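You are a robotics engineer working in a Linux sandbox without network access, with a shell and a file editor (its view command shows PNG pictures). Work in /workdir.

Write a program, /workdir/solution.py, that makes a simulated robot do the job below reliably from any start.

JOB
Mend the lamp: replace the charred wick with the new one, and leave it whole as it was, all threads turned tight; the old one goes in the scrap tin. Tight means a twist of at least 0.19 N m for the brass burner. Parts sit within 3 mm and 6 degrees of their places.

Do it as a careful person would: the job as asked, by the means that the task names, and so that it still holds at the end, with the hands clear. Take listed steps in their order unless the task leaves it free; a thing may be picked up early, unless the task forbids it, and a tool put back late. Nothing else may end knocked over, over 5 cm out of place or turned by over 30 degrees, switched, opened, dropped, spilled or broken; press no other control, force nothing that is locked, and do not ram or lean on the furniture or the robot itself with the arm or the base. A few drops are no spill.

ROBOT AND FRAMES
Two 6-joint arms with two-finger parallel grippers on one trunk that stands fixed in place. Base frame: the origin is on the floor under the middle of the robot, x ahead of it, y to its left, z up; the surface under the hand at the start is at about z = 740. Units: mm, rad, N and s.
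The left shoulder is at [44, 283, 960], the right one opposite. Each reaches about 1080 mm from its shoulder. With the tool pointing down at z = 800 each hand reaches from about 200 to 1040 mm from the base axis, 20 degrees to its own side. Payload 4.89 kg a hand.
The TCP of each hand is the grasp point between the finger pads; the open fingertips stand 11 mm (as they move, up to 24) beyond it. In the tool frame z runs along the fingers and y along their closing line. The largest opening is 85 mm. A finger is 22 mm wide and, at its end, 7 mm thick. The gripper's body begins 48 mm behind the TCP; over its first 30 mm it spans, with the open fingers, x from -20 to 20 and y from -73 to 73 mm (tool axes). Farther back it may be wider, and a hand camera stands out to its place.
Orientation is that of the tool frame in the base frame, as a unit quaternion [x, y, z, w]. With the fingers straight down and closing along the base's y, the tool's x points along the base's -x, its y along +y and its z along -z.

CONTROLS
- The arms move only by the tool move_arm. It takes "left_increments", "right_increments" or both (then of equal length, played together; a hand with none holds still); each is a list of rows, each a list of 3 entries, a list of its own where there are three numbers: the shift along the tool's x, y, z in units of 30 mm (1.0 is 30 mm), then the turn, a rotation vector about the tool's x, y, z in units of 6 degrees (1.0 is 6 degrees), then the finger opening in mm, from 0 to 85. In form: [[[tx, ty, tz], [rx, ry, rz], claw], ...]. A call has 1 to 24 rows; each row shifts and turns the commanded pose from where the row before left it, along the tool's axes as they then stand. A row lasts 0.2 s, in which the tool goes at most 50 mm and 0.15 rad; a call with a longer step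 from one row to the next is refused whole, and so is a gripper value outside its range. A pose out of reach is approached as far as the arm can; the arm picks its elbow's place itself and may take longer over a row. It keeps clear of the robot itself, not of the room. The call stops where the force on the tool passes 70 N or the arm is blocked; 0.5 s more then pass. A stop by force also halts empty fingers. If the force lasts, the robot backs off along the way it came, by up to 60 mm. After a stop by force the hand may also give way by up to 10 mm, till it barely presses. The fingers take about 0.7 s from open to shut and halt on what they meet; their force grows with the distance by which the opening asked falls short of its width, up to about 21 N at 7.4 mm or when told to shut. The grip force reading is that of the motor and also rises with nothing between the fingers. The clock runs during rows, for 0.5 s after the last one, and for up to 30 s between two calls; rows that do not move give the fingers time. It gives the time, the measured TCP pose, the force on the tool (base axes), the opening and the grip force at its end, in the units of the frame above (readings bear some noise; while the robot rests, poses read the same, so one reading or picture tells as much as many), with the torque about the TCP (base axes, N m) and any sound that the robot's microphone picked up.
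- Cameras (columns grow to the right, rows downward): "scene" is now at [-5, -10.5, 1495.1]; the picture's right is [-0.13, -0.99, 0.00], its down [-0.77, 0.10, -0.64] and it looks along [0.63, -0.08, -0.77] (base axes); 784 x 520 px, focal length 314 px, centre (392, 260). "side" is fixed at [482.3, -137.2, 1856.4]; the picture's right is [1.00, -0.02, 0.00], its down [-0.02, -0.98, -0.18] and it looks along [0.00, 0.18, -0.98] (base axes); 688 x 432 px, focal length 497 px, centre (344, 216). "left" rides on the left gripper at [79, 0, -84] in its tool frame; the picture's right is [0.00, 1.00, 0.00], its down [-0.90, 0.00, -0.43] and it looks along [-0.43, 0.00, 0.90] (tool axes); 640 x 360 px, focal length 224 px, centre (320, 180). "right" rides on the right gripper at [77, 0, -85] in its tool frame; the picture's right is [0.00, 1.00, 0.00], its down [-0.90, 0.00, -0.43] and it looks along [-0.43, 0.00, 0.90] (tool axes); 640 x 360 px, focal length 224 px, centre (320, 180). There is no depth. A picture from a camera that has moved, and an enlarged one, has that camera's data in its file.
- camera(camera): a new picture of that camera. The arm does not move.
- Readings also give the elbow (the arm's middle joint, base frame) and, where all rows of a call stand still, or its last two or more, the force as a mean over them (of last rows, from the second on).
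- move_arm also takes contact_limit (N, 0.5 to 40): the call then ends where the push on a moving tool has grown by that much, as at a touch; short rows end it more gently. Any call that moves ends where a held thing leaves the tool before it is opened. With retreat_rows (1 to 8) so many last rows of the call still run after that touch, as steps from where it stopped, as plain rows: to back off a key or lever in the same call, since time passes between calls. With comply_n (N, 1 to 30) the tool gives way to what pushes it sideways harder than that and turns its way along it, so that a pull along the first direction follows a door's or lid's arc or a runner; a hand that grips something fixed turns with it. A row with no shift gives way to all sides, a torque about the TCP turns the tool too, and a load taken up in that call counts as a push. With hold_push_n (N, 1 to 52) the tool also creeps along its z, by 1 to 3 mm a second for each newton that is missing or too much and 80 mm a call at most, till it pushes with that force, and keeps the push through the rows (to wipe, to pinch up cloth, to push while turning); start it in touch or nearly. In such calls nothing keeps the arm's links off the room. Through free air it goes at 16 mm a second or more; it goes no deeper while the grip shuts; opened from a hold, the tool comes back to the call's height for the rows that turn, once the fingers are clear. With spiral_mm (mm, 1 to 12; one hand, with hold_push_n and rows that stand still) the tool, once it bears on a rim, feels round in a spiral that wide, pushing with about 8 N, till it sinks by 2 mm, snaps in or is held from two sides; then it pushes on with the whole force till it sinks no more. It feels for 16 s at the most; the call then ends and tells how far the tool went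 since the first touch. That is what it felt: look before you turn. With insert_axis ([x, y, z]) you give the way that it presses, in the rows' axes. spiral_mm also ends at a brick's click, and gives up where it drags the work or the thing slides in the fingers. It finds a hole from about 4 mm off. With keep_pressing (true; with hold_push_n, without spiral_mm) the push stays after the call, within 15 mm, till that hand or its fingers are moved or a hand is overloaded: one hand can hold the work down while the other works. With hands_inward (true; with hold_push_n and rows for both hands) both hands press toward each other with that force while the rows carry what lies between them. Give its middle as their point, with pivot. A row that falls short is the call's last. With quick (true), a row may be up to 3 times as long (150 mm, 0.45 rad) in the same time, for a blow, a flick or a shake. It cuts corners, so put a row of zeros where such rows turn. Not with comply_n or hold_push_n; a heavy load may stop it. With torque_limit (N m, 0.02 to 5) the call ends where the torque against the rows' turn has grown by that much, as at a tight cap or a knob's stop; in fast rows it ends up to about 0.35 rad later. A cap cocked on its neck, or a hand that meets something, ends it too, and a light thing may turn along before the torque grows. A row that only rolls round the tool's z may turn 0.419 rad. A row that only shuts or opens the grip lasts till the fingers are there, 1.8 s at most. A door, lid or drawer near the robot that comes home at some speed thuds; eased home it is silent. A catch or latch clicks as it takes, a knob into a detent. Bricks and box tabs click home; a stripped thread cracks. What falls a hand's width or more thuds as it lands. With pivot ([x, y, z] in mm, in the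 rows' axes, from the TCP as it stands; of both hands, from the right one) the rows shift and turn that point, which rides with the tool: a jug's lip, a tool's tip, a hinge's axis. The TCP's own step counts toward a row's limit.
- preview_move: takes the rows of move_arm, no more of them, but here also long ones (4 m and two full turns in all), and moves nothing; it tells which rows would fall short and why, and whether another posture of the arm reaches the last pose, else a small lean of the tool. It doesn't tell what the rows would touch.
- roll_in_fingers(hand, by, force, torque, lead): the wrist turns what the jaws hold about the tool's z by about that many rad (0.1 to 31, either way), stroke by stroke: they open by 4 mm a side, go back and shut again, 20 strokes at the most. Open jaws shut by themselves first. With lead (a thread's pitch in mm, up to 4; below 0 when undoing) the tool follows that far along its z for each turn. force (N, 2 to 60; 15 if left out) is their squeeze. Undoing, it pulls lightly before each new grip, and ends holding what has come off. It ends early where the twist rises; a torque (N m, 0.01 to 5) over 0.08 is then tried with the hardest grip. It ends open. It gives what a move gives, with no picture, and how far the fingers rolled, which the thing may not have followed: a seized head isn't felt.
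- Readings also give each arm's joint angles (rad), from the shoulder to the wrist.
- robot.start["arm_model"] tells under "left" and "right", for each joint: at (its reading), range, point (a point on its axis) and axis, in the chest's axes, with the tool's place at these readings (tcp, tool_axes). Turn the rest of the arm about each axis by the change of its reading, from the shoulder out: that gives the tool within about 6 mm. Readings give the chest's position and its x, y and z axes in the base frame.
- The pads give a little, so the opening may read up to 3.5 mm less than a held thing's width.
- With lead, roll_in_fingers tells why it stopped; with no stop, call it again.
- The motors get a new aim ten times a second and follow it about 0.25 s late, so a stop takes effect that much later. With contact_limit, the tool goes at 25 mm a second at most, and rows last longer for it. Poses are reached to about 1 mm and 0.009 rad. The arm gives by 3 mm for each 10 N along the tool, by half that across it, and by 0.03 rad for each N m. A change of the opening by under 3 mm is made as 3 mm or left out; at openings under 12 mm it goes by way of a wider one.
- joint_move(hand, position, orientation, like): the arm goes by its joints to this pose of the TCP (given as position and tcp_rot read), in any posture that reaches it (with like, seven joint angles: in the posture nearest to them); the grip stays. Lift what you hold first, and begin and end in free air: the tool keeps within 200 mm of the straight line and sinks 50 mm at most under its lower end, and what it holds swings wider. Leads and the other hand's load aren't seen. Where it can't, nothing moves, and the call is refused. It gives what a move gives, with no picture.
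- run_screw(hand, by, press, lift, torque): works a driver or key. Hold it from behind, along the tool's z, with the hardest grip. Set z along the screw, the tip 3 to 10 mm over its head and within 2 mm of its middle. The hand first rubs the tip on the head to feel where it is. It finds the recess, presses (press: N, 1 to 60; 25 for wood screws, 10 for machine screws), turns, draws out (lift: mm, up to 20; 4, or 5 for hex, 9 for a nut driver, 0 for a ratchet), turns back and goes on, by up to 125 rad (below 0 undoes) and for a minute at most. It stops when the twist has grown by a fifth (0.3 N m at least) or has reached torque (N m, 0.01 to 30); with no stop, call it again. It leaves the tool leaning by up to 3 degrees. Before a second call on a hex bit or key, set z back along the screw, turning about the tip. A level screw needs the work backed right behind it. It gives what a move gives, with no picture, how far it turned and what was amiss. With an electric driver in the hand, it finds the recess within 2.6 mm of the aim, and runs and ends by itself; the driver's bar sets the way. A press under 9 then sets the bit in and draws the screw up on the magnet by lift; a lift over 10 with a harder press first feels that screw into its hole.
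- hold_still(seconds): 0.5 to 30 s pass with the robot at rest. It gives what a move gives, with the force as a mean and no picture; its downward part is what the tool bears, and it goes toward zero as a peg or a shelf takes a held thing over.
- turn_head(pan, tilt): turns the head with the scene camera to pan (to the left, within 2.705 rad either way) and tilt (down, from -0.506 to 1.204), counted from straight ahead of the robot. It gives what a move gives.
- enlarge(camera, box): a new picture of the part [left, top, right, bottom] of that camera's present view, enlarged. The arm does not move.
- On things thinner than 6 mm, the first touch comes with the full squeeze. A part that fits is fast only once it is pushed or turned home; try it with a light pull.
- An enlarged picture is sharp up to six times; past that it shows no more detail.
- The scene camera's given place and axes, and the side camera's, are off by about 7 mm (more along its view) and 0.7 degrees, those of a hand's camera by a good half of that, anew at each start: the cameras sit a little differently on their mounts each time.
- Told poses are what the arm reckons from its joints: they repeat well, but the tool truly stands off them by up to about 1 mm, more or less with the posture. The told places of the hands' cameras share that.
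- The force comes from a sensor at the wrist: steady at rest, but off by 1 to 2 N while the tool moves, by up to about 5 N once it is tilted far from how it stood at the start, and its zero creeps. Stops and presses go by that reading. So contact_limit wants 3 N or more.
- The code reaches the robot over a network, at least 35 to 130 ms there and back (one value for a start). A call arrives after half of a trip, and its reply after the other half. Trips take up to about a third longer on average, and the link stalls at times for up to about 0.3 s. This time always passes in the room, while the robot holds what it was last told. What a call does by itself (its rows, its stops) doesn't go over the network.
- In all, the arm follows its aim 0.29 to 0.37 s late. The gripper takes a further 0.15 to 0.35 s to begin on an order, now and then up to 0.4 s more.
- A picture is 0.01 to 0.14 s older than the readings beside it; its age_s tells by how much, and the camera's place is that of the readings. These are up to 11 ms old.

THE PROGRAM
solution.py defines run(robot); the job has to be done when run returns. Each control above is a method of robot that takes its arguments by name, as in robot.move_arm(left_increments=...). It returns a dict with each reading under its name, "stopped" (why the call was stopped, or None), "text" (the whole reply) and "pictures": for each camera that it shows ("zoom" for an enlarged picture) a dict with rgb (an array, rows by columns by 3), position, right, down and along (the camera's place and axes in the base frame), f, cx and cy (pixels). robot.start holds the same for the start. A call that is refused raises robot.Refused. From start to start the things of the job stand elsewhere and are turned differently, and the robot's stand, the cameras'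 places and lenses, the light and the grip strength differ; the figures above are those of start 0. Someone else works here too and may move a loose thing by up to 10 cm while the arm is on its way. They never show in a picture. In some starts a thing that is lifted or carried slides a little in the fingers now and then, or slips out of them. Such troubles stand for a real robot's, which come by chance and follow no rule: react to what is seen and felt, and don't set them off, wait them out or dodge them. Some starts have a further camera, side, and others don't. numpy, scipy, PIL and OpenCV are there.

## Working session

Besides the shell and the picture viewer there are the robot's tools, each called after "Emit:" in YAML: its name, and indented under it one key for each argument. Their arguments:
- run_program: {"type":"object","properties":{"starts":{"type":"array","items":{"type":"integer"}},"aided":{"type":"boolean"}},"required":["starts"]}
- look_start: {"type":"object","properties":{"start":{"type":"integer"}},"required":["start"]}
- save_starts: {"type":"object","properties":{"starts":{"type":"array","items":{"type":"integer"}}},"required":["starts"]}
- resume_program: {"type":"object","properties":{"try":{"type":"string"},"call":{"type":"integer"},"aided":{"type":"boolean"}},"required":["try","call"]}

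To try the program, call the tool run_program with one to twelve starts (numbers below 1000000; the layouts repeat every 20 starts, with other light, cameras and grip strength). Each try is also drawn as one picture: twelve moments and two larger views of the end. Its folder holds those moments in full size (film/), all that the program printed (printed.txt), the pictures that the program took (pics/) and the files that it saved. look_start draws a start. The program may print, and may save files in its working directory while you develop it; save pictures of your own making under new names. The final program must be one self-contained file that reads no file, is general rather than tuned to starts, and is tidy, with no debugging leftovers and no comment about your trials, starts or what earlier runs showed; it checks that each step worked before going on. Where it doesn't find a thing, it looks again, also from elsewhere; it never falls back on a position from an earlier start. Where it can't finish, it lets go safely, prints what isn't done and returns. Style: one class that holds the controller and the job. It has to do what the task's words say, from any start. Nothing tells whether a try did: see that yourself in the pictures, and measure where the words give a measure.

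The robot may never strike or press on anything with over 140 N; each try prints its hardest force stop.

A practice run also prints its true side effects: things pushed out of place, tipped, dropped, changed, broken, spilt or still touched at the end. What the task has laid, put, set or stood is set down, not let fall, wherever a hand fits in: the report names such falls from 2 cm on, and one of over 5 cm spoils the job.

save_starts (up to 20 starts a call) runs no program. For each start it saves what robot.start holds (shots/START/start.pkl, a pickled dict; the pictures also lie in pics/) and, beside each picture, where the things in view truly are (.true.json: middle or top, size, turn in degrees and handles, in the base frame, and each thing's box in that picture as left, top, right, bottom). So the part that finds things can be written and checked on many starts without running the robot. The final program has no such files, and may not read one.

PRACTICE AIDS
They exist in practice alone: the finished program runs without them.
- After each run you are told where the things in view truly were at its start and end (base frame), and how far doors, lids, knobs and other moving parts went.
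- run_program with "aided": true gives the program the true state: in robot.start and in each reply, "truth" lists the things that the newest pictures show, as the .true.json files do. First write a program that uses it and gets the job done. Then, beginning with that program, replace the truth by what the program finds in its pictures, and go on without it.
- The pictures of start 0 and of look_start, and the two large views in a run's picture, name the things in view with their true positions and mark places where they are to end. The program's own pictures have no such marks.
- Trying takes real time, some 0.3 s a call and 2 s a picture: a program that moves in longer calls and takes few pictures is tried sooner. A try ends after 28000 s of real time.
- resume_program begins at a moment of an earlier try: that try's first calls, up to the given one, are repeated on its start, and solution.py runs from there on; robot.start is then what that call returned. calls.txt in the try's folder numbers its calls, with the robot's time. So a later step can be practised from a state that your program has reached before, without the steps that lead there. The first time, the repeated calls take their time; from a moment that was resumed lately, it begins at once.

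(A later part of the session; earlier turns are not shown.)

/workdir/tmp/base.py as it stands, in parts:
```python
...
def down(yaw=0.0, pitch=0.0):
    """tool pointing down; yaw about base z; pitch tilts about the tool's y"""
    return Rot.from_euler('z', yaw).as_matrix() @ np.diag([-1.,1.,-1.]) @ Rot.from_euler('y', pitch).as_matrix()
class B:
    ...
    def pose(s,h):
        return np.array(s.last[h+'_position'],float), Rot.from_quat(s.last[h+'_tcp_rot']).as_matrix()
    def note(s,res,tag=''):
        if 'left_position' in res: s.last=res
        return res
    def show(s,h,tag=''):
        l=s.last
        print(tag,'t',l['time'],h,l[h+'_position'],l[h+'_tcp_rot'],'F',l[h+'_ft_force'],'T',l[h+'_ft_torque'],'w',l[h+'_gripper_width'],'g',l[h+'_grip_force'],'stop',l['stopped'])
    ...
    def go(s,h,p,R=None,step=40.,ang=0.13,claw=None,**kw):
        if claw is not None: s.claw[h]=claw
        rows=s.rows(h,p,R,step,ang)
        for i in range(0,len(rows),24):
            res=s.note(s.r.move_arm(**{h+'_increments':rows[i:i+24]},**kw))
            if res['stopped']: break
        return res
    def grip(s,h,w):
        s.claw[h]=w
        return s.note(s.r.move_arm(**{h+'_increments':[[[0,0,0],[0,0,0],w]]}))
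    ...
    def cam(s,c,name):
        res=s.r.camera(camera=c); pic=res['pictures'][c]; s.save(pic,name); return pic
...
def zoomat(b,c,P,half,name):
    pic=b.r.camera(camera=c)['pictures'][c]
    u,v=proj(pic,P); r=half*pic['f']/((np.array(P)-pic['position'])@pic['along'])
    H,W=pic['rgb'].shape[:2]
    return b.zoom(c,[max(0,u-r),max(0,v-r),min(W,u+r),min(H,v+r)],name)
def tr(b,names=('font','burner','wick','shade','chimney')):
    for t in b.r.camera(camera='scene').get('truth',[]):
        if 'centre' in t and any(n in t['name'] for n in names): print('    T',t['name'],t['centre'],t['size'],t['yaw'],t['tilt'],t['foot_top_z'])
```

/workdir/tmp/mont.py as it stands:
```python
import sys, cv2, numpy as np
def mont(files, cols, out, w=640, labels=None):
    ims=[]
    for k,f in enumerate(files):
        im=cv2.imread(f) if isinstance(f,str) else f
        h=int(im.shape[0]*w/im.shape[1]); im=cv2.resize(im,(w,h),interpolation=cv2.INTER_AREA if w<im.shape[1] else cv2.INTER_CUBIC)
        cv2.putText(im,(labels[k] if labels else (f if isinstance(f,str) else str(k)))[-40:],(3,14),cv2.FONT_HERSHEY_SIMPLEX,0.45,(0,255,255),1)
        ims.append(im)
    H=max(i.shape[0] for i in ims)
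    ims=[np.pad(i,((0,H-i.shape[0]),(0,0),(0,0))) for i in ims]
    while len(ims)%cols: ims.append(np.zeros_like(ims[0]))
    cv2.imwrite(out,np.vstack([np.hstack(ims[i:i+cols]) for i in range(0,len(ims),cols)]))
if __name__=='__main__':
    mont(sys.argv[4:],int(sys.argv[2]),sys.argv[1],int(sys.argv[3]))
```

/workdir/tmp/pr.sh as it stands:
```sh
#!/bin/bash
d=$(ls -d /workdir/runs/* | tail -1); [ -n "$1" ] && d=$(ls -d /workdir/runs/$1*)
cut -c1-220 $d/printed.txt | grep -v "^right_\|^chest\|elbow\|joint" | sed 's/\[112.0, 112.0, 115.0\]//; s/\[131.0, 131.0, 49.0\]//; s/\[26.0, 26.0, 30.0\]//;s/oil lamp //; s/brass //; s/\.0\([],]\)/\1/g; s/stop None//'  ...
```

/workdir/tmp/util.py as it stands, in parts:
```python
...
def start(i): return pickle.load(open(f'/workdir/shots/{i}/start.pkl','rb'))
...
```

View /workdir/tmp/a.png

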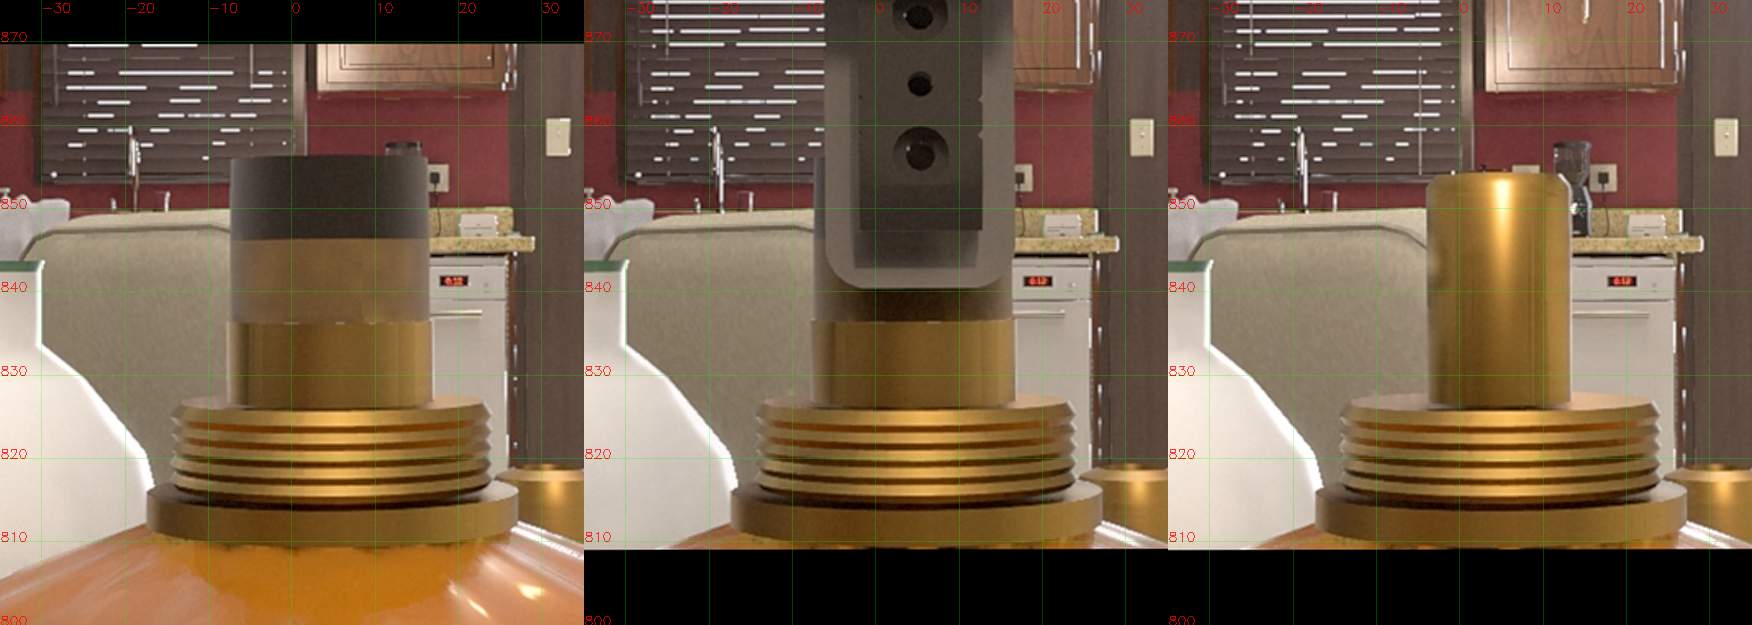

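View /workdir/tmp/b.png

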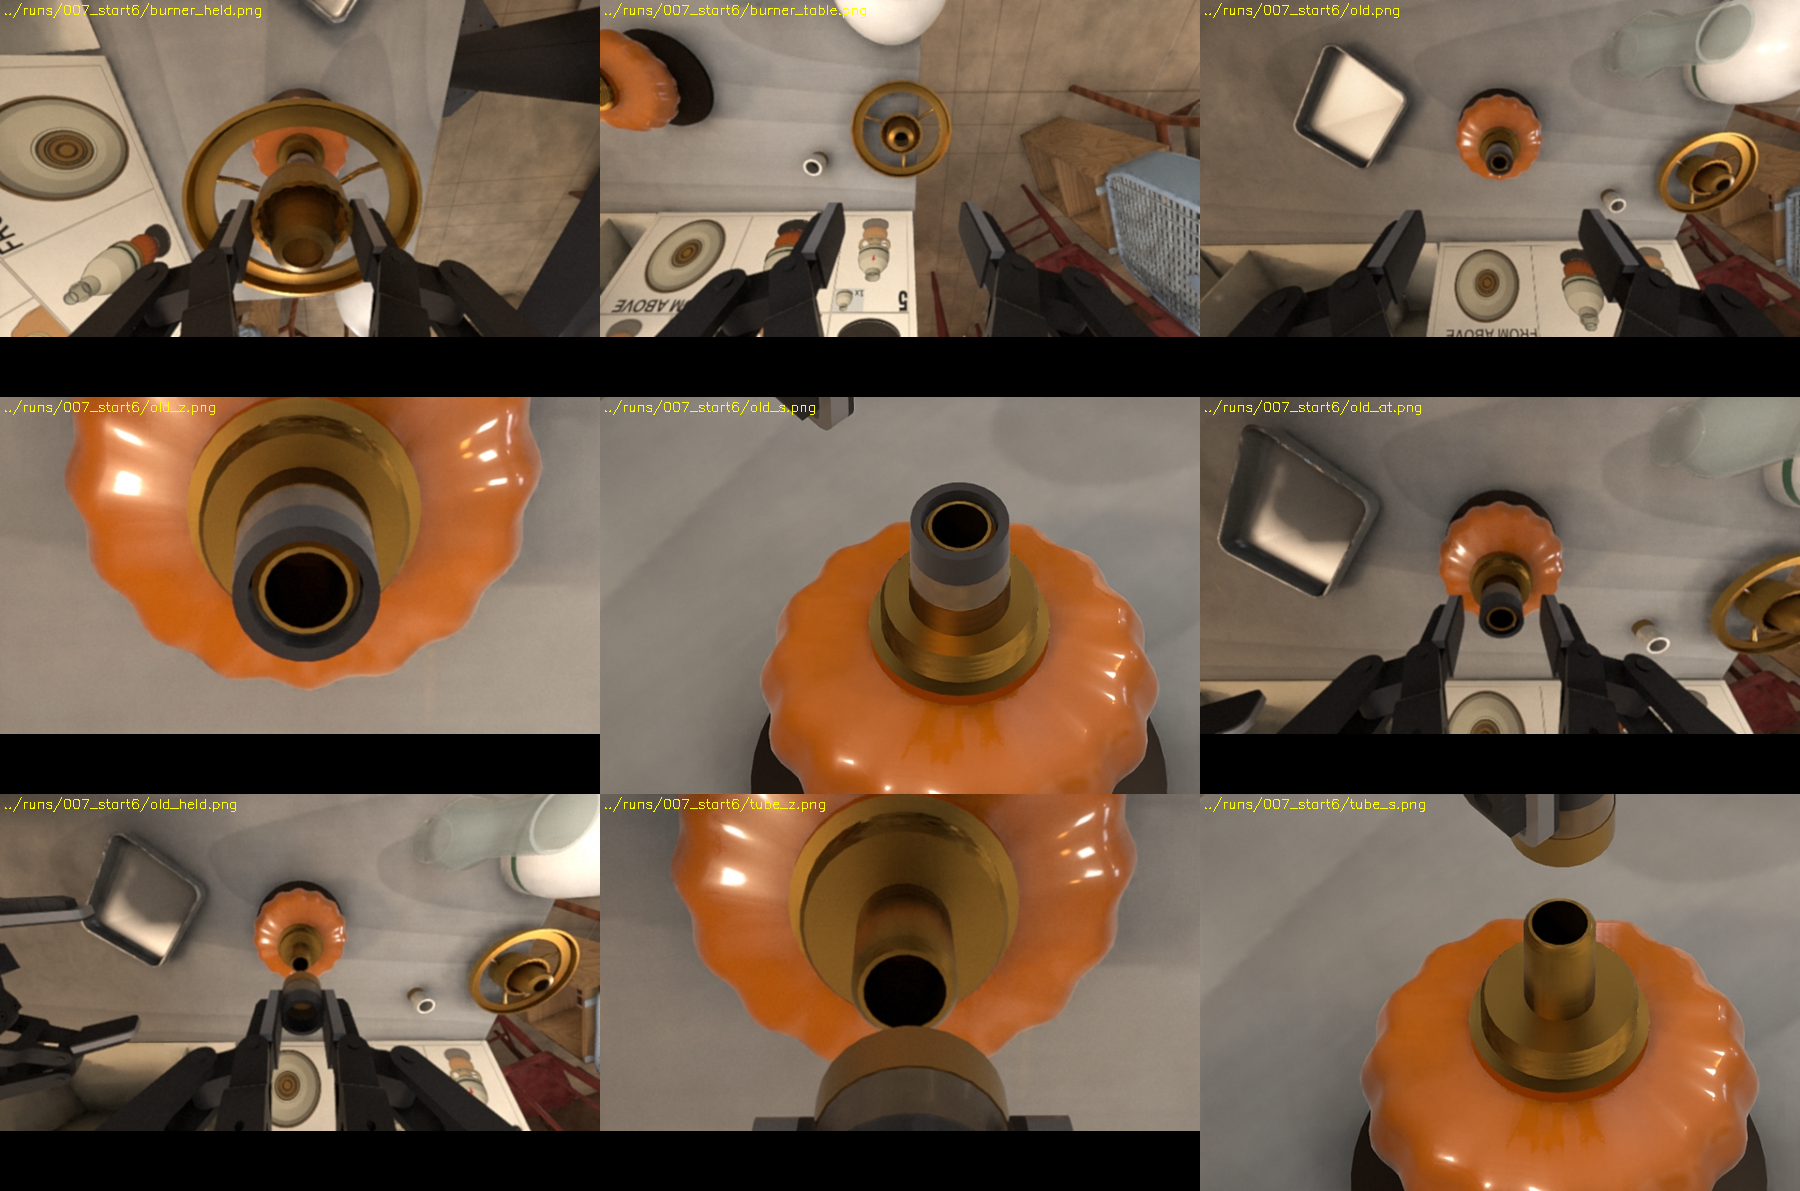

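```bash
cd /workdir && cat tmp/base.py > solution.py; cat >> solution.py <<'EOF'
def run(robot):
    b=B(robot); h='left'; b.claw[h]=0
    L=np.array([576.6,53.6]); P=np.array([640.,350.]); T=np.array([550.,-133.]); W=np.array([685.,230.])
    b.go('right',[576,-350,1050]); b.go('right',[450,-400,1100],down())
    b.go(h,[*T,930],down()); b.go(h,[*T,795],down()); b.go(h,[*T,775],down(),step=2,contact_limit=4); b.show(h,'touch'); tr(b,('charred',))
    b.grip(h,45); b.go(h,[*T,930],down()); tr(b,('charred',)); b.cam(h,'tin')
    b.go(h,[*W,930],down()); b.go(h,[*W,850],down()); zoomat(b,h,[*W,765],30,'new_z'); b.go(h,[*W,775],down(),step=10); b.grip(h,0); b.show(h,'grip')
    b.go(h,[*W,930],down()); zoomat(b,h,[*W,920],30,'new_held')
    b.go(h,[*L,930],down()); b.go(h,[L[0]+1.5,L[1],897],down()); b.go(h,[L[0]+1.5,L[1],897],down()); b.show(h,'above'); zoomat(b,h,[*L,870],40,'new_over')
    b.go(h,[L[0]+1.5,L[1],858],down(),step=2,contact_limit=5); b.show(h,'on'); tr(b,('wick',))
    b.grip(h,45); b.go(h,[*L,950],down()); tr(b,('wick',)); zoomat(b,h,[*L,845],30,'new_on')
    b.go(h,[*P,950],down(),claw=66); b.go(h,[*P,800],down()); b.go(h,[*P,778.4],down(),step=5); b.grip(h,0); b.show(h,'grip')
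    b.go(h,[*P,920],down(),step=20); b.go(h,[*L,920],down(1.5)); b.go(h,[*L,905],down(1.5))
    b.go(h,[*L,850],down(1.5),step=2.5,contact_limit=6); b.show(h,'on'); tr(b,('burner',))
    for s in range(5):
        for k in range(6):
            b.note(robot.move_arm(left_increments=[[[0,0,(0.25/6.283*2)/30],[0,0,np.degrees(0.25)/6],0]]*2,torque_limit=0.15))
            l=b.last; print(s,k,l['left_position'],l['left_ft_force'],l['left_ft_torque'],l['stopped']); tr(b,('burner',))
            if l['stopped']: return
        p,R=b.pose(h)
        b.grip(h,66); b.go(h,[*L,p[2]],down(1.5)); b.go(h,[*L,p[2]],down(1.5)); b.grip(h,0)
EOF
```

```text
(no output)
```

Emit:
resume_program:
  try: "007_start6"
  call: 196
  aided: true

```text
start 6: the program ran to its end; ended at 335 s after 106 calls; force stops 0; side effects: ol burner is still touched; picture: runs/008_start6/film.png
truly, at the start (base frame, mm): oil lamp font middle [576.0, 54.0, 797.0], turned -112.0 degrees; wick middle [685.0, 230.0, 755.0], turned -82.0 degrees; glass chimney middle [576.0, 54.0, 896.0], turned -112.0 degrees; milk glass shade middle [576.0, 54.0, 890.0], turned -112.0 degrees; brass burner middle [576.0, 54.0, 842.0], turned -112.0 degrees; scrap tin top [550.0, -133.0, 744.0], turned -39.0 degrees; scrap tin middle [550.0, -133.0, 751.0], turned -39.0 degrees
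truly, at the end (base frame, mm): oil lamp font middle [576.0, 54.0, 797.0], turned -111.0 degrees; wick middle [577.0, 54.0, 842.0], turned -66.0 degrees; glass chimney middle [480.0, 201.0, 805.0], turned -113.0 degrees; milk glass shade middle [479.0, 341.0, 792.0], turned -112.0 degrees; brass burner middle [576.0, 54.0, 843.0], turned 10.0 degrees; charred wick middle [551.0, -132.0, 759.0], turned -112.0 degrees; scrap tin top [550.0, -133.0, 744.0], turned -39.0 degrees; scrap tin middle [550.0, -133.0, 751.0], turned -39.0 degrees; lamp leaflet middle [874.0, 159.0, 873.0], turned -90.0 degrees; brass stem middle [495.0, -580.0, 762.0], turned -90.0 degrees; scrolled arm middle [633.0, -607.0, 781.0], turned 0.0 degrees; ruby bead middle [495.0, -647.0, 754.0], turned -90.0 degrees; scrolled arm middle [633.0, -649.0, 781.0], turned 0.0 degrees; tree leaflet middle [876.0, -269.0, 873.0], turned 90.0 degrees
0, 859.0] [0.1, -4.9, 3.0] [0.08, -0.02, 0.04] None
    T brass burner [576.0, 54.0, 845.0] [131.0, 131.0, 49.0] 75.0 0 [820.0, 869.0]
1 4 [576.0, 52.9, 858.9] [0.2, -5.1, 3.0] [0.12, 0.01, 0.04] None
    T brass burner [576.0, 54.0, 845.0] [131.0, 131.0, 49.0] 47.0 0 [820.0, 869.0]
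1 5 [575.8, 52.8, 858.7] [0.2, -4.5, 2.9] [0.06, 0.06, 0.04] None
    T brass burner [576.0, 54.0, 845.0] [131.0, 131.0, 49.0] 18.0 0 [820.0, 869.0]
2 0 [576.1, 53.2, 858.7] [-3.0, -1.8, 0.6] [0.06, -0.06, 0.03] None
    T brass burner [576.0, 54.0, 844.0] [131.0, 131.0, 49.0] -11.0 0 [820.0, 869.0]
2 1 [576.2, 53.2, 858.6] [-2.0, -2.1, 0.3] [0.0, 0.0, 0.03] None
    T brass burner [576.0, 54.0, 844.0] [131.0, 131.0, 49.0] -40.0 0 [820.0, 869.0]
2 2 [576.2, 53.1, 858.4] [-2.4, -2.4, 0.5] [0.12, -0.02, 0.03] None
    T brass burner [576.0, 54.0, 844.0] [131.0, 131.0, 49.0] -68.0 0 [820.0, 869.0]
2 3 [576.2, 53.1, 858.0] [-1.7, -2.4, 0.3] [0.04, 0.06, 0.03] None
    T brass burner [576.0, 54.0, 844.0] [131.0, 131.0, 49.0] -97.0 0 [819.0, 868.0]
2 4 [576.1, 53.0, 857.9] [-2.2, -2.2, 0.3] [0.03, -0.01, 0.04] None
    T brass burner [576.0, 54.0, 844.0] [131.0, 131.0, 49.0] -125.0 0 [819.0, 868.0]
2 5 [576.0, 53.0, 857.7] [-2.2, -2.1, 0.2] [0.03, 0.0, 0.03] None
    T brass burner [576.0, 54.0, 844.0] [131.0, 131.0, 49.0] -154.0 0 [819.0, 868.0]
3 0 [576.6, 53.8, 857.7] [-2.9, 1.8, 3.6] [0.2, 0.21, 0.03] None
    T brass burner [576.0, 54.0, 843.0] [131.0, 131.0, 49.0] 177.0 0 [819.0, 868.0]
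3 1 [576.6, 53.5, 857.8] [-0.3, -0.6, 3.3] [0.22, 0.18, 0.03] None
    T brass burner [576.0, 54.0, 843.0] [131.0, 131.0, 49.0] 149.0 0 [819.0, 868.0]
3 2 [576.6, 53.1, 857.7] [-0.2, -1.6, 3.2] [0.28, 0.1, 0.03] None
    T brass burner [576.0, 54.0, 843.0] [131.0, 131.0, 49.0] 120.0 0 [819.0, 868.0]
3 3 [576.7, 52.6, 857.3] [-1.2, -1.1, 3.0] [0.21, -0.21, 0.02] None
    T brass burner [576.0, 54.0, 843.0] [131.0, 131.0, 49.0] 92.0 0 [818.0, 868.0]
3 4 [576.4, 52.4, 857.2] [-3.4, -2.6, 3.3] [0.23, -0.23, 0.03] None
    T brass burner [576.0, 54.0, 843.0] [131.0, 131.0, 49.0] 63.0 0 [818.0, 867.0]
3 5 [575.9, 52.3, 857.0] [-3.1, -1.9, 3.8] [-0.05, -0.04, 0.04] None
    T brass burner [576.0, 54.0, 843.0] [131.0, 131.0, 49.0] 34.0 0 [818.0, 867.0]
4 0 [576.5, 53.6, 856.7] [-0.1, 0.1, 0.7] [0.0, -0.01, -0.31] stopped in row 2 (left hand): the torque grew by the amount asked; the commanded pose is now the measured one
    T brass burner [576.0, 54.0, 843.0] [131.0, 131.0, 49.0] 10.0 0 [818.0, 867.0]
```

```bash
/workdir/tmp/pr.sh; cd /workdir/runs/008_start6; python3 ../../tmp/mont.py ../../tmp/a.png 3 600 tin.png new_z.png new_held.png new_over.png new_on.png
```

```text
touch t 225.0 left [550.5, -133.1, 782.3] [0, 1, -0.001, 0] F [-0.3, -0.4, 1.6] T [0.03, -0.03, 0] w 23.7 g 42.5 stop stopped in row 9 (left hand): the force on the tool changed by as much as was asked; the comma | charred wick [551, -132, 759]  -112.0 0 [744, 774] | charred wick [551, -132, 759]  -112.0 0 [744, 774]
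grip t 236.5 left [685.1, 230, 774.1] [0.001, 1, -0.001, -0.001] F [-0.2, -0.2, 0.7] T [0.03, -0.01, 0] w 25.2 g 42.4 
above t 241.8 left [578.2, 52.8, 896.5] [-0.001, 1, 0.002, 0.003] F [-0.3, -0.2, 0.2] T [0.02, -0.02, -0.01] w 25.2 g 43.1 
on t 244.0 left [578.2, 52.8, 888.1] [-0.001, 1, 0.002, 0.002] F [-0.8, -0.5, 0.8] T [0.07, 0, 0] w 25.2 g 42.2 stop stopped in row 8 (left hand): the force on the tool changed by as much as was asked; the commande | wick [579, 54, 869]  -81.0 1 [854, 884] | charred wick [551, -132, 759]  -112.0 0 [744, 774] | wick [577, 54, 842]  -66.0 0 [827, 857] | charred wick [551, -132, 759]  -112.0 0 [744, 774]
grip t 254.1 left [640.8, 349.8, 778.1] [0.001, 1, -0.001, 0.002] F [0.3, -0.5, 0.4] T [0.07, 0.05, 0] w 54.9 g 42.8 
on t 264.9 left [576.1, 53.7, 860.1] [-0.68, 0.733, -0.001, -0.002] F [-0.3, -0.3, 1] T [0.01, 0.05, -0.03] w 54.9 g 42.8 stop stopped in row 20 (left hand): the force on the tool changed by as much as was asked; the c | burner [577, 54, 846]  1.0 0 [822, 871]
0 0 [576.5, 53.6, 859.9] [0.3, -0.5, 0.5] [0.01, -0.03, 0.04] None | burner [577, 54, 846]  -28.0 0 [822, 871]
0 1 [576.7, 53.5, 859.6] [0.6, -0.8, 0.4] [-0.02, 0.03, 0.05] None | burner [577, 54, 846]  -56.0 0 [822, 871]
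0 2 [576.8, 53.1, 859.5] [3.3, -4.1, -0.2] [0.11, 0.07, 0.03] None | burner [577, 54, 846]  -85.0 0 [821, 871]
0 3 [576.8, 52.4, 859.4] [2.6, -3.4, -0.2] [0.06, 0.02, 0.04] None | burner [576, 54, 846]  -113.0 0 [821, 870]
0 4 [576.5, 52.1, 859.3] [0.8, -4.9, 0] [0.04, 0.02, 0.04] None | burner [576, 54, 846]  -142.0 0 [821, 870]
0 5 [575.8, 52.2, 859.1] [0.3, -4.8, 0.1] [0.03, 0.01, 0.04] None | burner [576, 54, 846]  -171.0 0 [821, 870]
1 0 [576.1, 53.6, 859.3] [-0.2, -0.6, 3.2] [0.05, 0, 0.04] None | burner [576, 54, 845]  161.0 0 [821, 870]
1 1 [576.3, 53.4, 859.2] [-0.3, 0, 3] [0.01, -0.02, 0.04] None | burner [576, 54, 845]  132.0 0 [821, 870]
1 2 [576.3, 53.2, 859] [2.3, -2.9, 2.3] [0.06, 0.05, 0.03] None | burner [576, 54, 845]  104.0 0 [821, 870]
1 3 [576.2, 53, 859] [0.1, -4.9, 3] [0.08, -0.02, 0.04] None | burner [576, 54, 845]  75.0 0 [820, 869]
1 4 [576, 52.9, 858.9] [0.2, -5.1, 3] [0.12, 0.01, 0.04] None | burner [576, 54, 845]  47.0 0 [820, 869]
1 5 [575.8, 52.8, 858.7] [0.2, -4.5, 2.9] [0.06, 0.06, 0.04] None | burner [576, 54, 845]  18.0 0 [820, 869]
2 0 [576.1, 53.2, 858.7] [-3, -1.8, 0.6] [0.06, -0.06, 0.03] None | burner [576, 54, 844]  -11.0 0 [820, 869]
2 1 [576.2, 53.2, 858.6] [-2, -2.1, 0.3] [0, 0, 0.03] None | burner [576, 54, 844]  -40.0 0 [820, 869]
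2 2 [576.2, 53.1, 858.4] [-2.4, -2.4, 0.5] [0.12, -0.02, 0.03] None | burner [576, 54, 844]  -68.0 0 [820, 869]
2 3 [576.2, 53.1, 858] [-1.7, -2.4, 0.3] [0.04, 0.06, 0.03] None | burner [576, 54, 844]  -97.0 0 [819, 868]
2 4 [576.1, 53, 857.9] [-2.2, -2.2, 0.3] [0.03, -0.01, 0.04] None | burner [576, 54, 844]  -125.0 0 [819, 868]
2 5 [576, 53, 857.7] [-2.2, -2.1, 0.2] [0.03, 0, 0.03] None | burner [576, 54, 844]  -154.0 0 [819, 868]
3 0 [576.6, 53.8, 857.7] [-2.9, 1.8, 3.6] [0.2, 0.21, 0.03] None | burner [576, 54, 843]  177.0 0 [819, 868]
3 1 [576.6, 53.5, 857.8] [-0.3, -0.6, 3.3] [0.22, 0.18, 0.03] None | burner [576, 54, 843]  149.0 0 [819, 868]
3 2 [576.6, 53.1, 857.7] [-0.2, -1.6, 3.2] [0.28, 0.1, 0.03] None | burner [576, 54, 843]  120.0 0 [819, 868]
3 3 [576.7, 52.6, 857.3] [-1.2, -1.1, 3] [0.21, -0.21, 0.02] None | burner [576, 54, 843]  92.0 0 [818, 868]
3 4 [576.4, 52.4, 857.2] [-3.4, -2.6, 3.3] [0.23, -0.23, 0.03] None | burner [576, 54, 843]  63.0 0 [818, 867]
3 5 [575.9, 52.3, 857] [-3.1, -1.9, 3.8] [-0.05, -0.04, 0.04] None | burner [576, 54, 843]  34.0 0 [818, 867]
4 0 [576.5, 53.6, 856.7] [-0.1, 0.1, 0.7] [0, -0.01, -0.31] stopped in row 2 (left hand): the torque grew by the amount asked; the commanded pose is now the measured one | burner [576, 54, 843]  10.0 0 [818, 867]
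```

View /workdir/tmp/a.png

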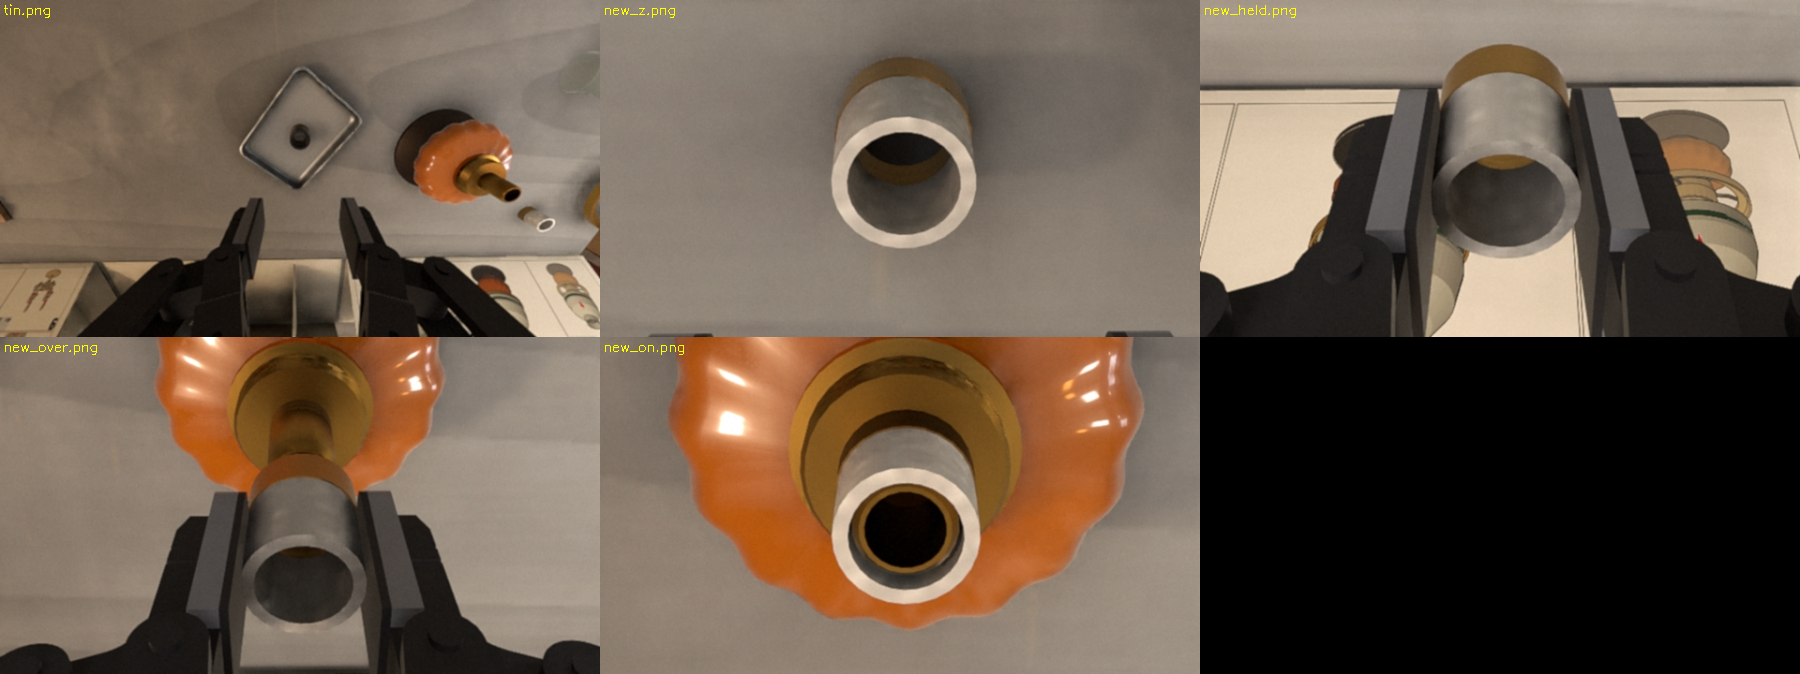

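```bash
cd /workdir && tail -4 runs/008_start6/calls.txt; cat tmp/base.py > solution.py; cat >> solution.py <<'EOF'
def run(robot):
    b=B(robot); h='left'; b.claw[h]=0
    def yaw(): 
        R=b.pose(h)[1]; return np.degrees(np.arctan2(-R[1,0],-R[0,0]))
    b.show(h); y0=yaw()
    for k in range(26):
        b.note(robot.move_arm(left_increments=[[[0,0,0],[0,0,np.degrees(0.035)/6],0]]))
        l=b.last; print(k,round(yaw()-y0,1),l['left_ft_force'],l['left_ft_torque'],l['stopped'],[x for x in l if 'sound' in x or 'heard' in x]); tr(b,('burner','font'))
        if l['left_ft_torque'][2]>0.8: break
    for k in range(20):
        b.note(robot.move_arm(left_increments=[[[0,0,0],[0,0,-np.degrees(0.05)/6],0]]))
        l=b.last; print(k,round(yaw()-y0,1),l['left_ft_force'],l['left_ft_torque'],l['stopped']); tr(b,('burner',))
EOF
```

```text
299 331.9 s move_arm
300 334.0 s move_arm
301 335.2 s move_arm
302 335.3 s camera
```

Emit:
resume_program:
  try: "008_start6"
  call: 300
  aided: true

```text
start 6: the program ran to its end; ended at 378 s after 92 calls; force stops 0; side effects: ol burner is still touched; picture: runs/009_start6/film.png
truly, at the start (base frame, mm): oil lamp font middle [576.0, 54.0, 797.0], turned -112.0 degrees; wick middle [685.0, 230.0, 755.0], turned -82.0 degrees; glass chimney middle [576.0, 54.0, 896.0], turned -112.0 degrees; milk glass shade middle [576.0, 54.0, 890.0], turned -112.0 degrees; brass burner middle [576.0, 54.0, 842.0], turned -112.0 degrees; scrap tin top [550.0, -133.0, 744.0], turned -39.0 degrees; scrap tin middle [550.0, -133.0, 751.0], turned -39.0 degrees
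truly, at the end (base frame, mm): oil lamp font middle [577.0, 54.0, 798.0], turned -122.0 degrees; wick middle [577.0, 54.0, 842.0], turned -77.0 degrees; glass chimney middle [480.0, 201.0, 805.0], turned -113.0 degrees; milk glass shade middle [479.0, 341.0, 792.0], turned -112.0 degrees; brass burner middle [577.0, 54.0, 843.0], turned 46.0 degrees; charred wick middle [551.0, -132.0, 759.0], turned -112.0 degrees; scrap tin top [550.0, -133.0, 744.0], turned -39.0 degrees; scrap tin middle [550.0, -133.0, 751.0], turned -39.0 degrees; lamp leaflet middle [874.0, 159.0, 873.0], turned -90.0 degrees; brass stem middle [495.0, -580.0, 762.0], turned -90.0 degrees; scrolled arm middle [633.0, -607.0, 781.0], turned 0.0 degrees; ruby bead middle [495.0, -647.0, 754.0], turned -90.0 degrees; scrolled arm middle [633.0, -649.0, 781.0], turned 0.0 degrees; tree leaflet middle [876.0, -269.0, 873.0], turned 90.0 degrees
2, 0.02, -0.36] None
    T brass burner [577.0, 54.0, 843.0] [131.0, 131.0, 49.0] -6.0 0 [818.0, 867.0]
2 -44.3 [-0.1, 0.1, 0.4] [0.0, 0.03, -0.35] None
    T brass burner [577.0, 54.0, 843.0] [131.0, 131.0, 49.0] -3.0 0 [818.0, 867.0]
3 -41.4 [-0.2, -0.2, 0.5] [0.04, 0.0, -0.31] None
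    T brass burner [577.0, 54.0, 843.0] [131.0, 131.0, 49.0] 0.0 0 [818.0, 867.0]
4 -38.5 [-0.4, -0.1, 0.2] [0.03, -0.03, -0.27] None
    T brass burner [577.0, 54.0, 843.0] [131.0, 131.0, 49.0] 2.0 0 [818.0, 867.0]
5 -35.6 [0.0, 0.0, 0.3] [0.02, 0.05, -0.23] None
    T brass burner [577.0, 54.0, 843.0] [131.0, 131.0, 49.0] 5.0 0 [818.0, 867.0]
6 -32.6 [-0.2, 0.0, 0.8] [0.02, 0.03, -0.19] None
    T brass burner [577.0, 54.0, 843.0] [131.0, 131.0, 49.0] 8.0 0 [818.0, 867.0]
7 -29.6 [-0.4, 0.1, 0.7] [0.0, 0.01, -0.15] None
    T brass burner [577.0, 54.0, 843.0] [131.0, 131.0, 49.0] 11.0 0 [818.0, 867.0]
8 -26.6 [-0.2, -0.3, 0.5] [0.05, 0.01, -0.11] None
    T brass burner [577.0, 54.0, 843.0] [131.0, 131.0, 49.0] 14.0 0 [818.0, 867.0]
9 -23.6 [-0.3, -0.1, 0.6] [0.02, 0.01, -0.06] None
    T brass burner [577.0, 54.0, 843.0] [131.0, 131.0, 49.0] 17.0 0 [818.0, 867.0]
10 -21.0 [-0.1, 0.1, 0.2] [0.0, 0.04, -0.06] None
    T brass burner [577.0, 54.0, 843.0] [131.0, 131.0, 49.0] 20.0 0 [818.0, 867.0]
11 -17.8 [-0.4, 0.0, 0.5] [0.0, 0.03, -0.06] None
    T brass burner [577.0, 54.0, 843.0] [131.0, 131.0, 49.0] 23.0 0 [818.0, 867.0]
12 -15.2 [-0.2, -0.1, 0.5] [0.02, 0.03, -0.05] None
    T brass burner [577.0, 54.0, 843.0] [131.0, 131.0, 49.0] 26.0 0 [818.0, 867.0]
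13 -12.3 [-0.6, -0.1, 0.4] [0.0, -0.02, -0.06] None
    T brass burner [577.0, 54.0, 843.0] [131.0, 131.0, 49.0] 29.0 0 [818.0, 867.0]
14 -9.4 [-0.4, -0.3, 0.6] [0.03, 0.01, -0.05] None
    T brass burner [577.0, 54.0, 843.0] [131.0, 131.0, 49.0] 32.0 0 [818.0, 867.0]
15 -6.7 [-0.2, -0.2, 0.5] [0.02, 0.02, -0.06] None
    T brass burner [577.0, 54.0, 843.0] [131.0, 131.0, 49.0] 34.0 0 [818.0, 867.0]
16 -3.7 [-0.3, 0.0, 0.7] [0.01, 0.0, -0.04] None
    T brass burner [577.0, 54.0, 843.0] [131.0, 131.0, 49.0] 37.0 0 [818.0, 867.0]
17 -0.6 [0.1, -0.5, 0.6] [0.08, 0.07, -0.05] None
    T brass burner [577.0, 54.0, 843.0] [131.0, 131.0, 49.0] 40.0 0 [818.0, 867.0]
18 1.8 [-0.2, 0.1, 0.4] [-0.02, 0.04, -0.06] None
    T brass burner [577.0, 54.0, 843.0] [131.0, 131.0, 49.0] 43.0 0 [818.0, 867.0]
19 4.9 [-2.0, 2.9, 0.7] [0.05, -0.01, -0.03] None
    T brass burner [577.0, 54.0, 843.0] [131.0, 131.0, 49.0] 46.0 0 [818.0, 867.0]
```

```bash
/workdir/tmp/pr.sh
```

```text
 t 334.0 left [576.2, 53.8, 857] [-0.681, 0.733, 0.001, -0.001] F [-0.3, 0.1, 0.8] T [-0.02, -0.01, -0.04] w 54.3 g 42.6 
0 -1.9 [-0.4, -0.2, 0.3] [0.02, -0.01, 0.02] None [] | font [576, 54, 797]  -111.0 0 [740, 855] | burner [576, 54, 843]  32.0 0 [818, 867]
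1 -3.9 [-0.2, 0, 0.5] [-0.02, 0, 0.03] None [] | font [576, 54, 797]  -111.0 0 [740, 855] | burner [576, 54, 843]  30.0 0 [818, 867]
2 -6.1 [-0.5, -0.4, 0.4] [0.05, -0.04, 0.05] None [] | font [576, 54, 797]  -111.0 0 [740, 855] | burner [576, 54, 843]  28.0 0 [818, 867]
3 -7.9 [-0.2, -0.1, 0.1] [-0.01, 0, 0.07] None [] | font [576, 54, 797]  -111.0 0 [740, 855] | burner [576, 54, 843]  26.0 0 [818, 867]
4 -9.9 [-0.2, -0.4, 0.8] [0.03, 0, 0.1] None [] | font [576, 54, 797]  -111.0 0 [740, 855] | burner [576, 54, 843]  24.0 0 [818, 867]
5 -11.7 [0, -0.1, 1] [-0.01, 0.03, 0.13] None [] | font [576, 54, 797]  -111.0 0 [740, 855] | burner [576, 54, 843]  23.0 0 [818, 867]
6 -13.6 [0.1, -0.1, 0.5] [-0.01, 0.05, 0.15] None [] | font [576, 54, 797]  -111.0 0 [740, 855] | burner [576, 54, 843]  21.0 0 [818, 867]
7 -15.7 [-0.1, -0.6, 0.3] [0.05, 0.02, 0.17] None [] | font [576, 54, 797]  -111.0 0 [740, 855] | burner [576, 54, 843]  18.0 0 [818, 867]
8 -17.4 [0.2, -0.1, 0.7] [-0.01, 0.07, 0.2] None [] | font [576, 54, 797]  -111.0 0 [740, 855] | burner [576, 54, 843]  17.0 0 [818, 867]
9 -19.6 [-0.6, -0.2, 0.7] [-0.01, -0.04, 0.22] None [] | font [576, 54, 797]  -111.0 0 [740, 855] | burner [576, 54, 843]  15.0 0 [818, 867]
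10 -21.6 [-0.2, -0.3, 0.5] [0, 0, 0.25] None [] | font [576, 54, 797]  -111.0 0 [740, 855] | burner [576, 54, 843]  13.0 0 [818, 867]
11 -23.8 [-0.2, -0.2, 0.3] [-0.03, 0.01, 0.27] None [] | font [576, 54, 797]  -111.0 0 [740, 855] | burner [576, 54, 843]  10.0 0 [818, 867]
12 -25.4 [-0.2, -0.3, 0.3] [0.01, 0, 0.3] None [] | font [576, 54, 797]  -112.0 0 [740, 855] | burner [576, 54, 843]  9.0 0 [818, 867]
13 -27.4 [0, -0.5, 0.4] [0.03, 0.04, 0.33] None [] | font [576, 54, 797]  -112.0 0 [740, 855] | burner [576, 54, 843]  7.0 0 [818, 867]
14 -29.7 [0, 0, 0.6] [-0.02, 0.01, 0.12] None [] | font [576, 54, 797]  -112.0 0 [740, 855] | burner [576, 54, 843]  7.0 0 [818, 867]
15 -32.0 [-0.3, -0.4, 0.4] [0.04, -0.01, 0.09] None [] | font [576, 54, 797]  -112.0 0 [740, 855] | burner [576, 54, 843]  7.0 0 [818, 867]
16 -33.5 [-0.1, -0.3, 0.5] [0, 0.02, 0.34] None [] | font [576, 54, 797]  -112.0 0 [740, 855] | burner [576, 54, 843]  6.0 0 [818, 867]
17 -35.5 [-0.1, -0.5, 0.5] [0.03, 0.05, 0.33] None [] | font [576, 54, 797]  -112.0 0 [740, 855] | burner [576, 54, 843]  4.0 0 [818, 867]
18 -37.5 [-0.2, -0.4, 0.3] [0, 0, 0.34] None [] | font [576, 54, 797]  -112.0 0 [740, 855] | burner [576, 54, 843]  2.0 0 [818, 867]
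19 -39.4 [-0.4, -0.6, 0.3] [0.04, 0.01, 0.33] None [] | font [576, 54, 797]  -112.0 0 [740, 855] | burner [576, 54, 842]  0.0 0 [818, 867]
20 -41.3 [0.4, -0.2, 0.4] [0.01, 0.03, 0.36] None [] | font [577, 54, 797]  -113.0 0 [740, 855] | burner [577, 54, 842]  -1.0 0 [818, 867]
21 -43.2 [0.1, 0.1, 0.3] [0, 0.04, 0.47] None [] | font [576, 54, 797]  -115.0 0 [740, 855] | burner [576, 54, 842]  -3.0 0 [818, 867]
22 -45.2 [0.2, -0.1, 0.4] [0.02, 0.04, 0.46] None [] | font [576, 54, 797]  -116.0 0 [740, 855] | burner [576, 54, 842]  -5.0 0 [818, 867]
23 -47.5 [-1, -0.8, 0.8] [-0.02, -0.01, 0.3] None [] | font [576, 54, 797]  -119.0 0 [740, 855] | burner [576, 54, 842]  -7.0 0 [818, 867]
24 -49.3 [-1.1, -0.5, 0.7] [0.05, -0.04, 0.4] None [] | font [576, 54, 797]  -120.0 0 [740, 855] | burner [576, 54, 842]  -9.0 0 [818, 867]
25 -51.3 [0.5, -0.8, 0.4] [-0.03, 0.01, 0.43] None [] | font [577, 54, 797]  -122.0 0 [740, 855] | burner [577, 54, 842]  -11.0 0 [818, 867]
0 -50.0 [0, -0.1, 0.4] [0.06, 0.02, -0.36] None | burner [577, 54, 843]  -9.0 0 [818, 867]
1 -47.0 [-0.1, 0, 0.9] [0.02, 0.02, -0.36] None | burner [577, 54, 843]  -6.0 0 [818, 867]
2 -44.3 [-0.1, 0.1, 0.4] [0, 0.03, -0.35] None | burner [577, 54, 843]  -3.0 0 [818, 867]
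3 -41.4 [-0.2, -0.2, 0.5] [0.04, 0, -0.31] None | burner [577, 54, 843]  0.0 0 [818, 867]
4 -38.5 [-0.4, -0.1, 0.2] [0.03, -0.03, -0.27] None | burner [577, 54, 843]  2.0 0 [818, 867]
5 -35.6 [0, 0, 0.3] [0.02, 0.05, -0.23] None | burner [577, 54, 843]  5.0 0 [818, 867]
6 -32.6 [-0.2, 0, 0.8] [0.02, 0.03, -0.19] None | burner [577, 54, 843]  8.0 0 [818, 867]
7 -29.6 [-0.4, 0.1, 0.7] [0, 0.01, -0.15] None | burner [577, 54, 843]  11.0 0 [818, 867]
8 -26.6 [-0.2, -0.3, 0.5] [0.05, 0.01, -0.11] None | burner [577, 54, 843]  14.0 0 [818, 867]
9 -23.6 [-0.3, -0.1, 0.6] [0.02, 0.01, -0.06] None | burner [577, 54, 843]  17.0 0 [818, 867]
10 -21.0 [-0.1, 0.1, 0.2] [0, 0.04, -0.06] None | burner [577, 54, 843]  20.0 0 [818, 867]
11 -17.8 [-0.4, 0, 0.5] [0, 0.03, -0.06] None | burner [577, 54, 843]  23.0 0 [818, 867]
12 -15.2 [-0.2, -0.1, 0.5] [0.02, 0.03, -0.05] None | burner [577, 54, 843]  26.0 0 [818, 867]
13 -12.3 [-0.6, -0.1, 0.4] [0, -0.02, -0.06] None | burner [577, 54, 843]  29.0 0 [818, 867]
14 -9.4 [-0.4, -0.3, 0.6] [0.03, 0.01, -0.05] None | burner [577, 54, 843]  32.0 0 [818, 867]
15 -6.7 [-0.2, -0.2, 0.5] [0.02, 0.02, -0.06] None | burner [577, 54, 843]  34.0 0 [818, 867]
16 -3.7 [-0.3, 0, 0.7] [0.01, 0, -0.04] None | burner [577, 54, 843]  37.0 0 [818, 867]
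17 -0.6 [0.1, -0.5, 0.6] [0.08, 0.07, -0.05] None | burner [577, 54, 843]  40.0 0 [818, 867]
18 1.8 [-0.2, 0.1, 0.4] [-0.02, 0.04, -0.06] None | burner [577, 54, 843]  43.0 0 [818, 867]
19 4.9 [-2, 2.9, 0.7] [0.05, -0.01, -0.03] None | burner [577, 54, 843]  46.0 0 [818, 867]
```

```bash
cd /workdir; cat tmp/base.py > solution.py; cat >> solution.py <<'EOF'
def run(robot):
    b=B(robot); h='left'
    cp,cR=b.pose(h)
    def to(p,R,extra=0,step=40):
        nonlocal cp,cR
        rv=Rot.from_matrix(cR.T@R).as_rotvec(); d=np.array(p,float)-cp
        n=max(1,int(np.ceil(max(np.linalg.norm(d)/step,np.linalg.norm(rv)/0.13)))); out=[]
        for i in range(n):
            out.append([list(cR.T@d/n/30),list(np.degrees(rv/n)/6),85]); cR=cR@Rot.from_rotvec(rv/n).as_matrix()
        cp=np.array(p,float)
        out+=[[[0,0,0],[0,0,0],85]]*extra
        for i in range(0,len(out),24): b.note(robot.move_arm(left_increments=out[i:i+24]))
    def err(p,R):
        mp,mR=b.pose(h); return mp-p, Rot.from_matrix(mR@R.T).as_rotvec()
    rng=np.random.default_rng(0)
    for k in range(7):
        p=np.array([600,250,1050.])+rng.uniform(-1,1,3)*[100,100,30]; R=down(rng.uniform(-1,1))
        to(p,R); e=err(p,R); s='%s %s'%(e[0].round(1),(e[1]*1000).round(0))
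        b.note(robot.hold_still(seconds=0.5)); e=err(p,R); s+=' | hold %s %s'%(e[0].round(1),(e[1]*1000).round(0))
        b.note(robot.hold_still(seconds=2)); e=err(p,R); s+=' | hold %s %s'%(e[0].round(1),(e[1]*1000).round(0))
        print(s); s='    '
        for j in range(4):
            to(cp-e[0],Rot.from_rotvec(-e[1]).as_matrix()@cR); e=err(p,R); s+=' | %s %s'%(e[0].round(1),(e[1]*1000).round(0))
        print(s, 'cmd off',(cp-p).round(1))
    to(p,R)
    for k in range(8):
        p=p+[0,0,-4]; to(p,R); e=err(p,R); print('down',e[0].round(1),(e[1]*1000).round(0))
    pic=robot.camera(camera=h)['pictures'][h]; mp,mR=b.pose(h); print(mR.T@(pic['position']-mp), mR.T@pic['along'], mR.T@pic['right'])
    pic=robot.start['pictures'][h]; b.last=robot.start; mp,mR=b.pose(h); print(mR.T@(pic['position']-mp), mR.T@pic['along'], mR.T@pic['right'])
EOF
```

```text
(no output)
```

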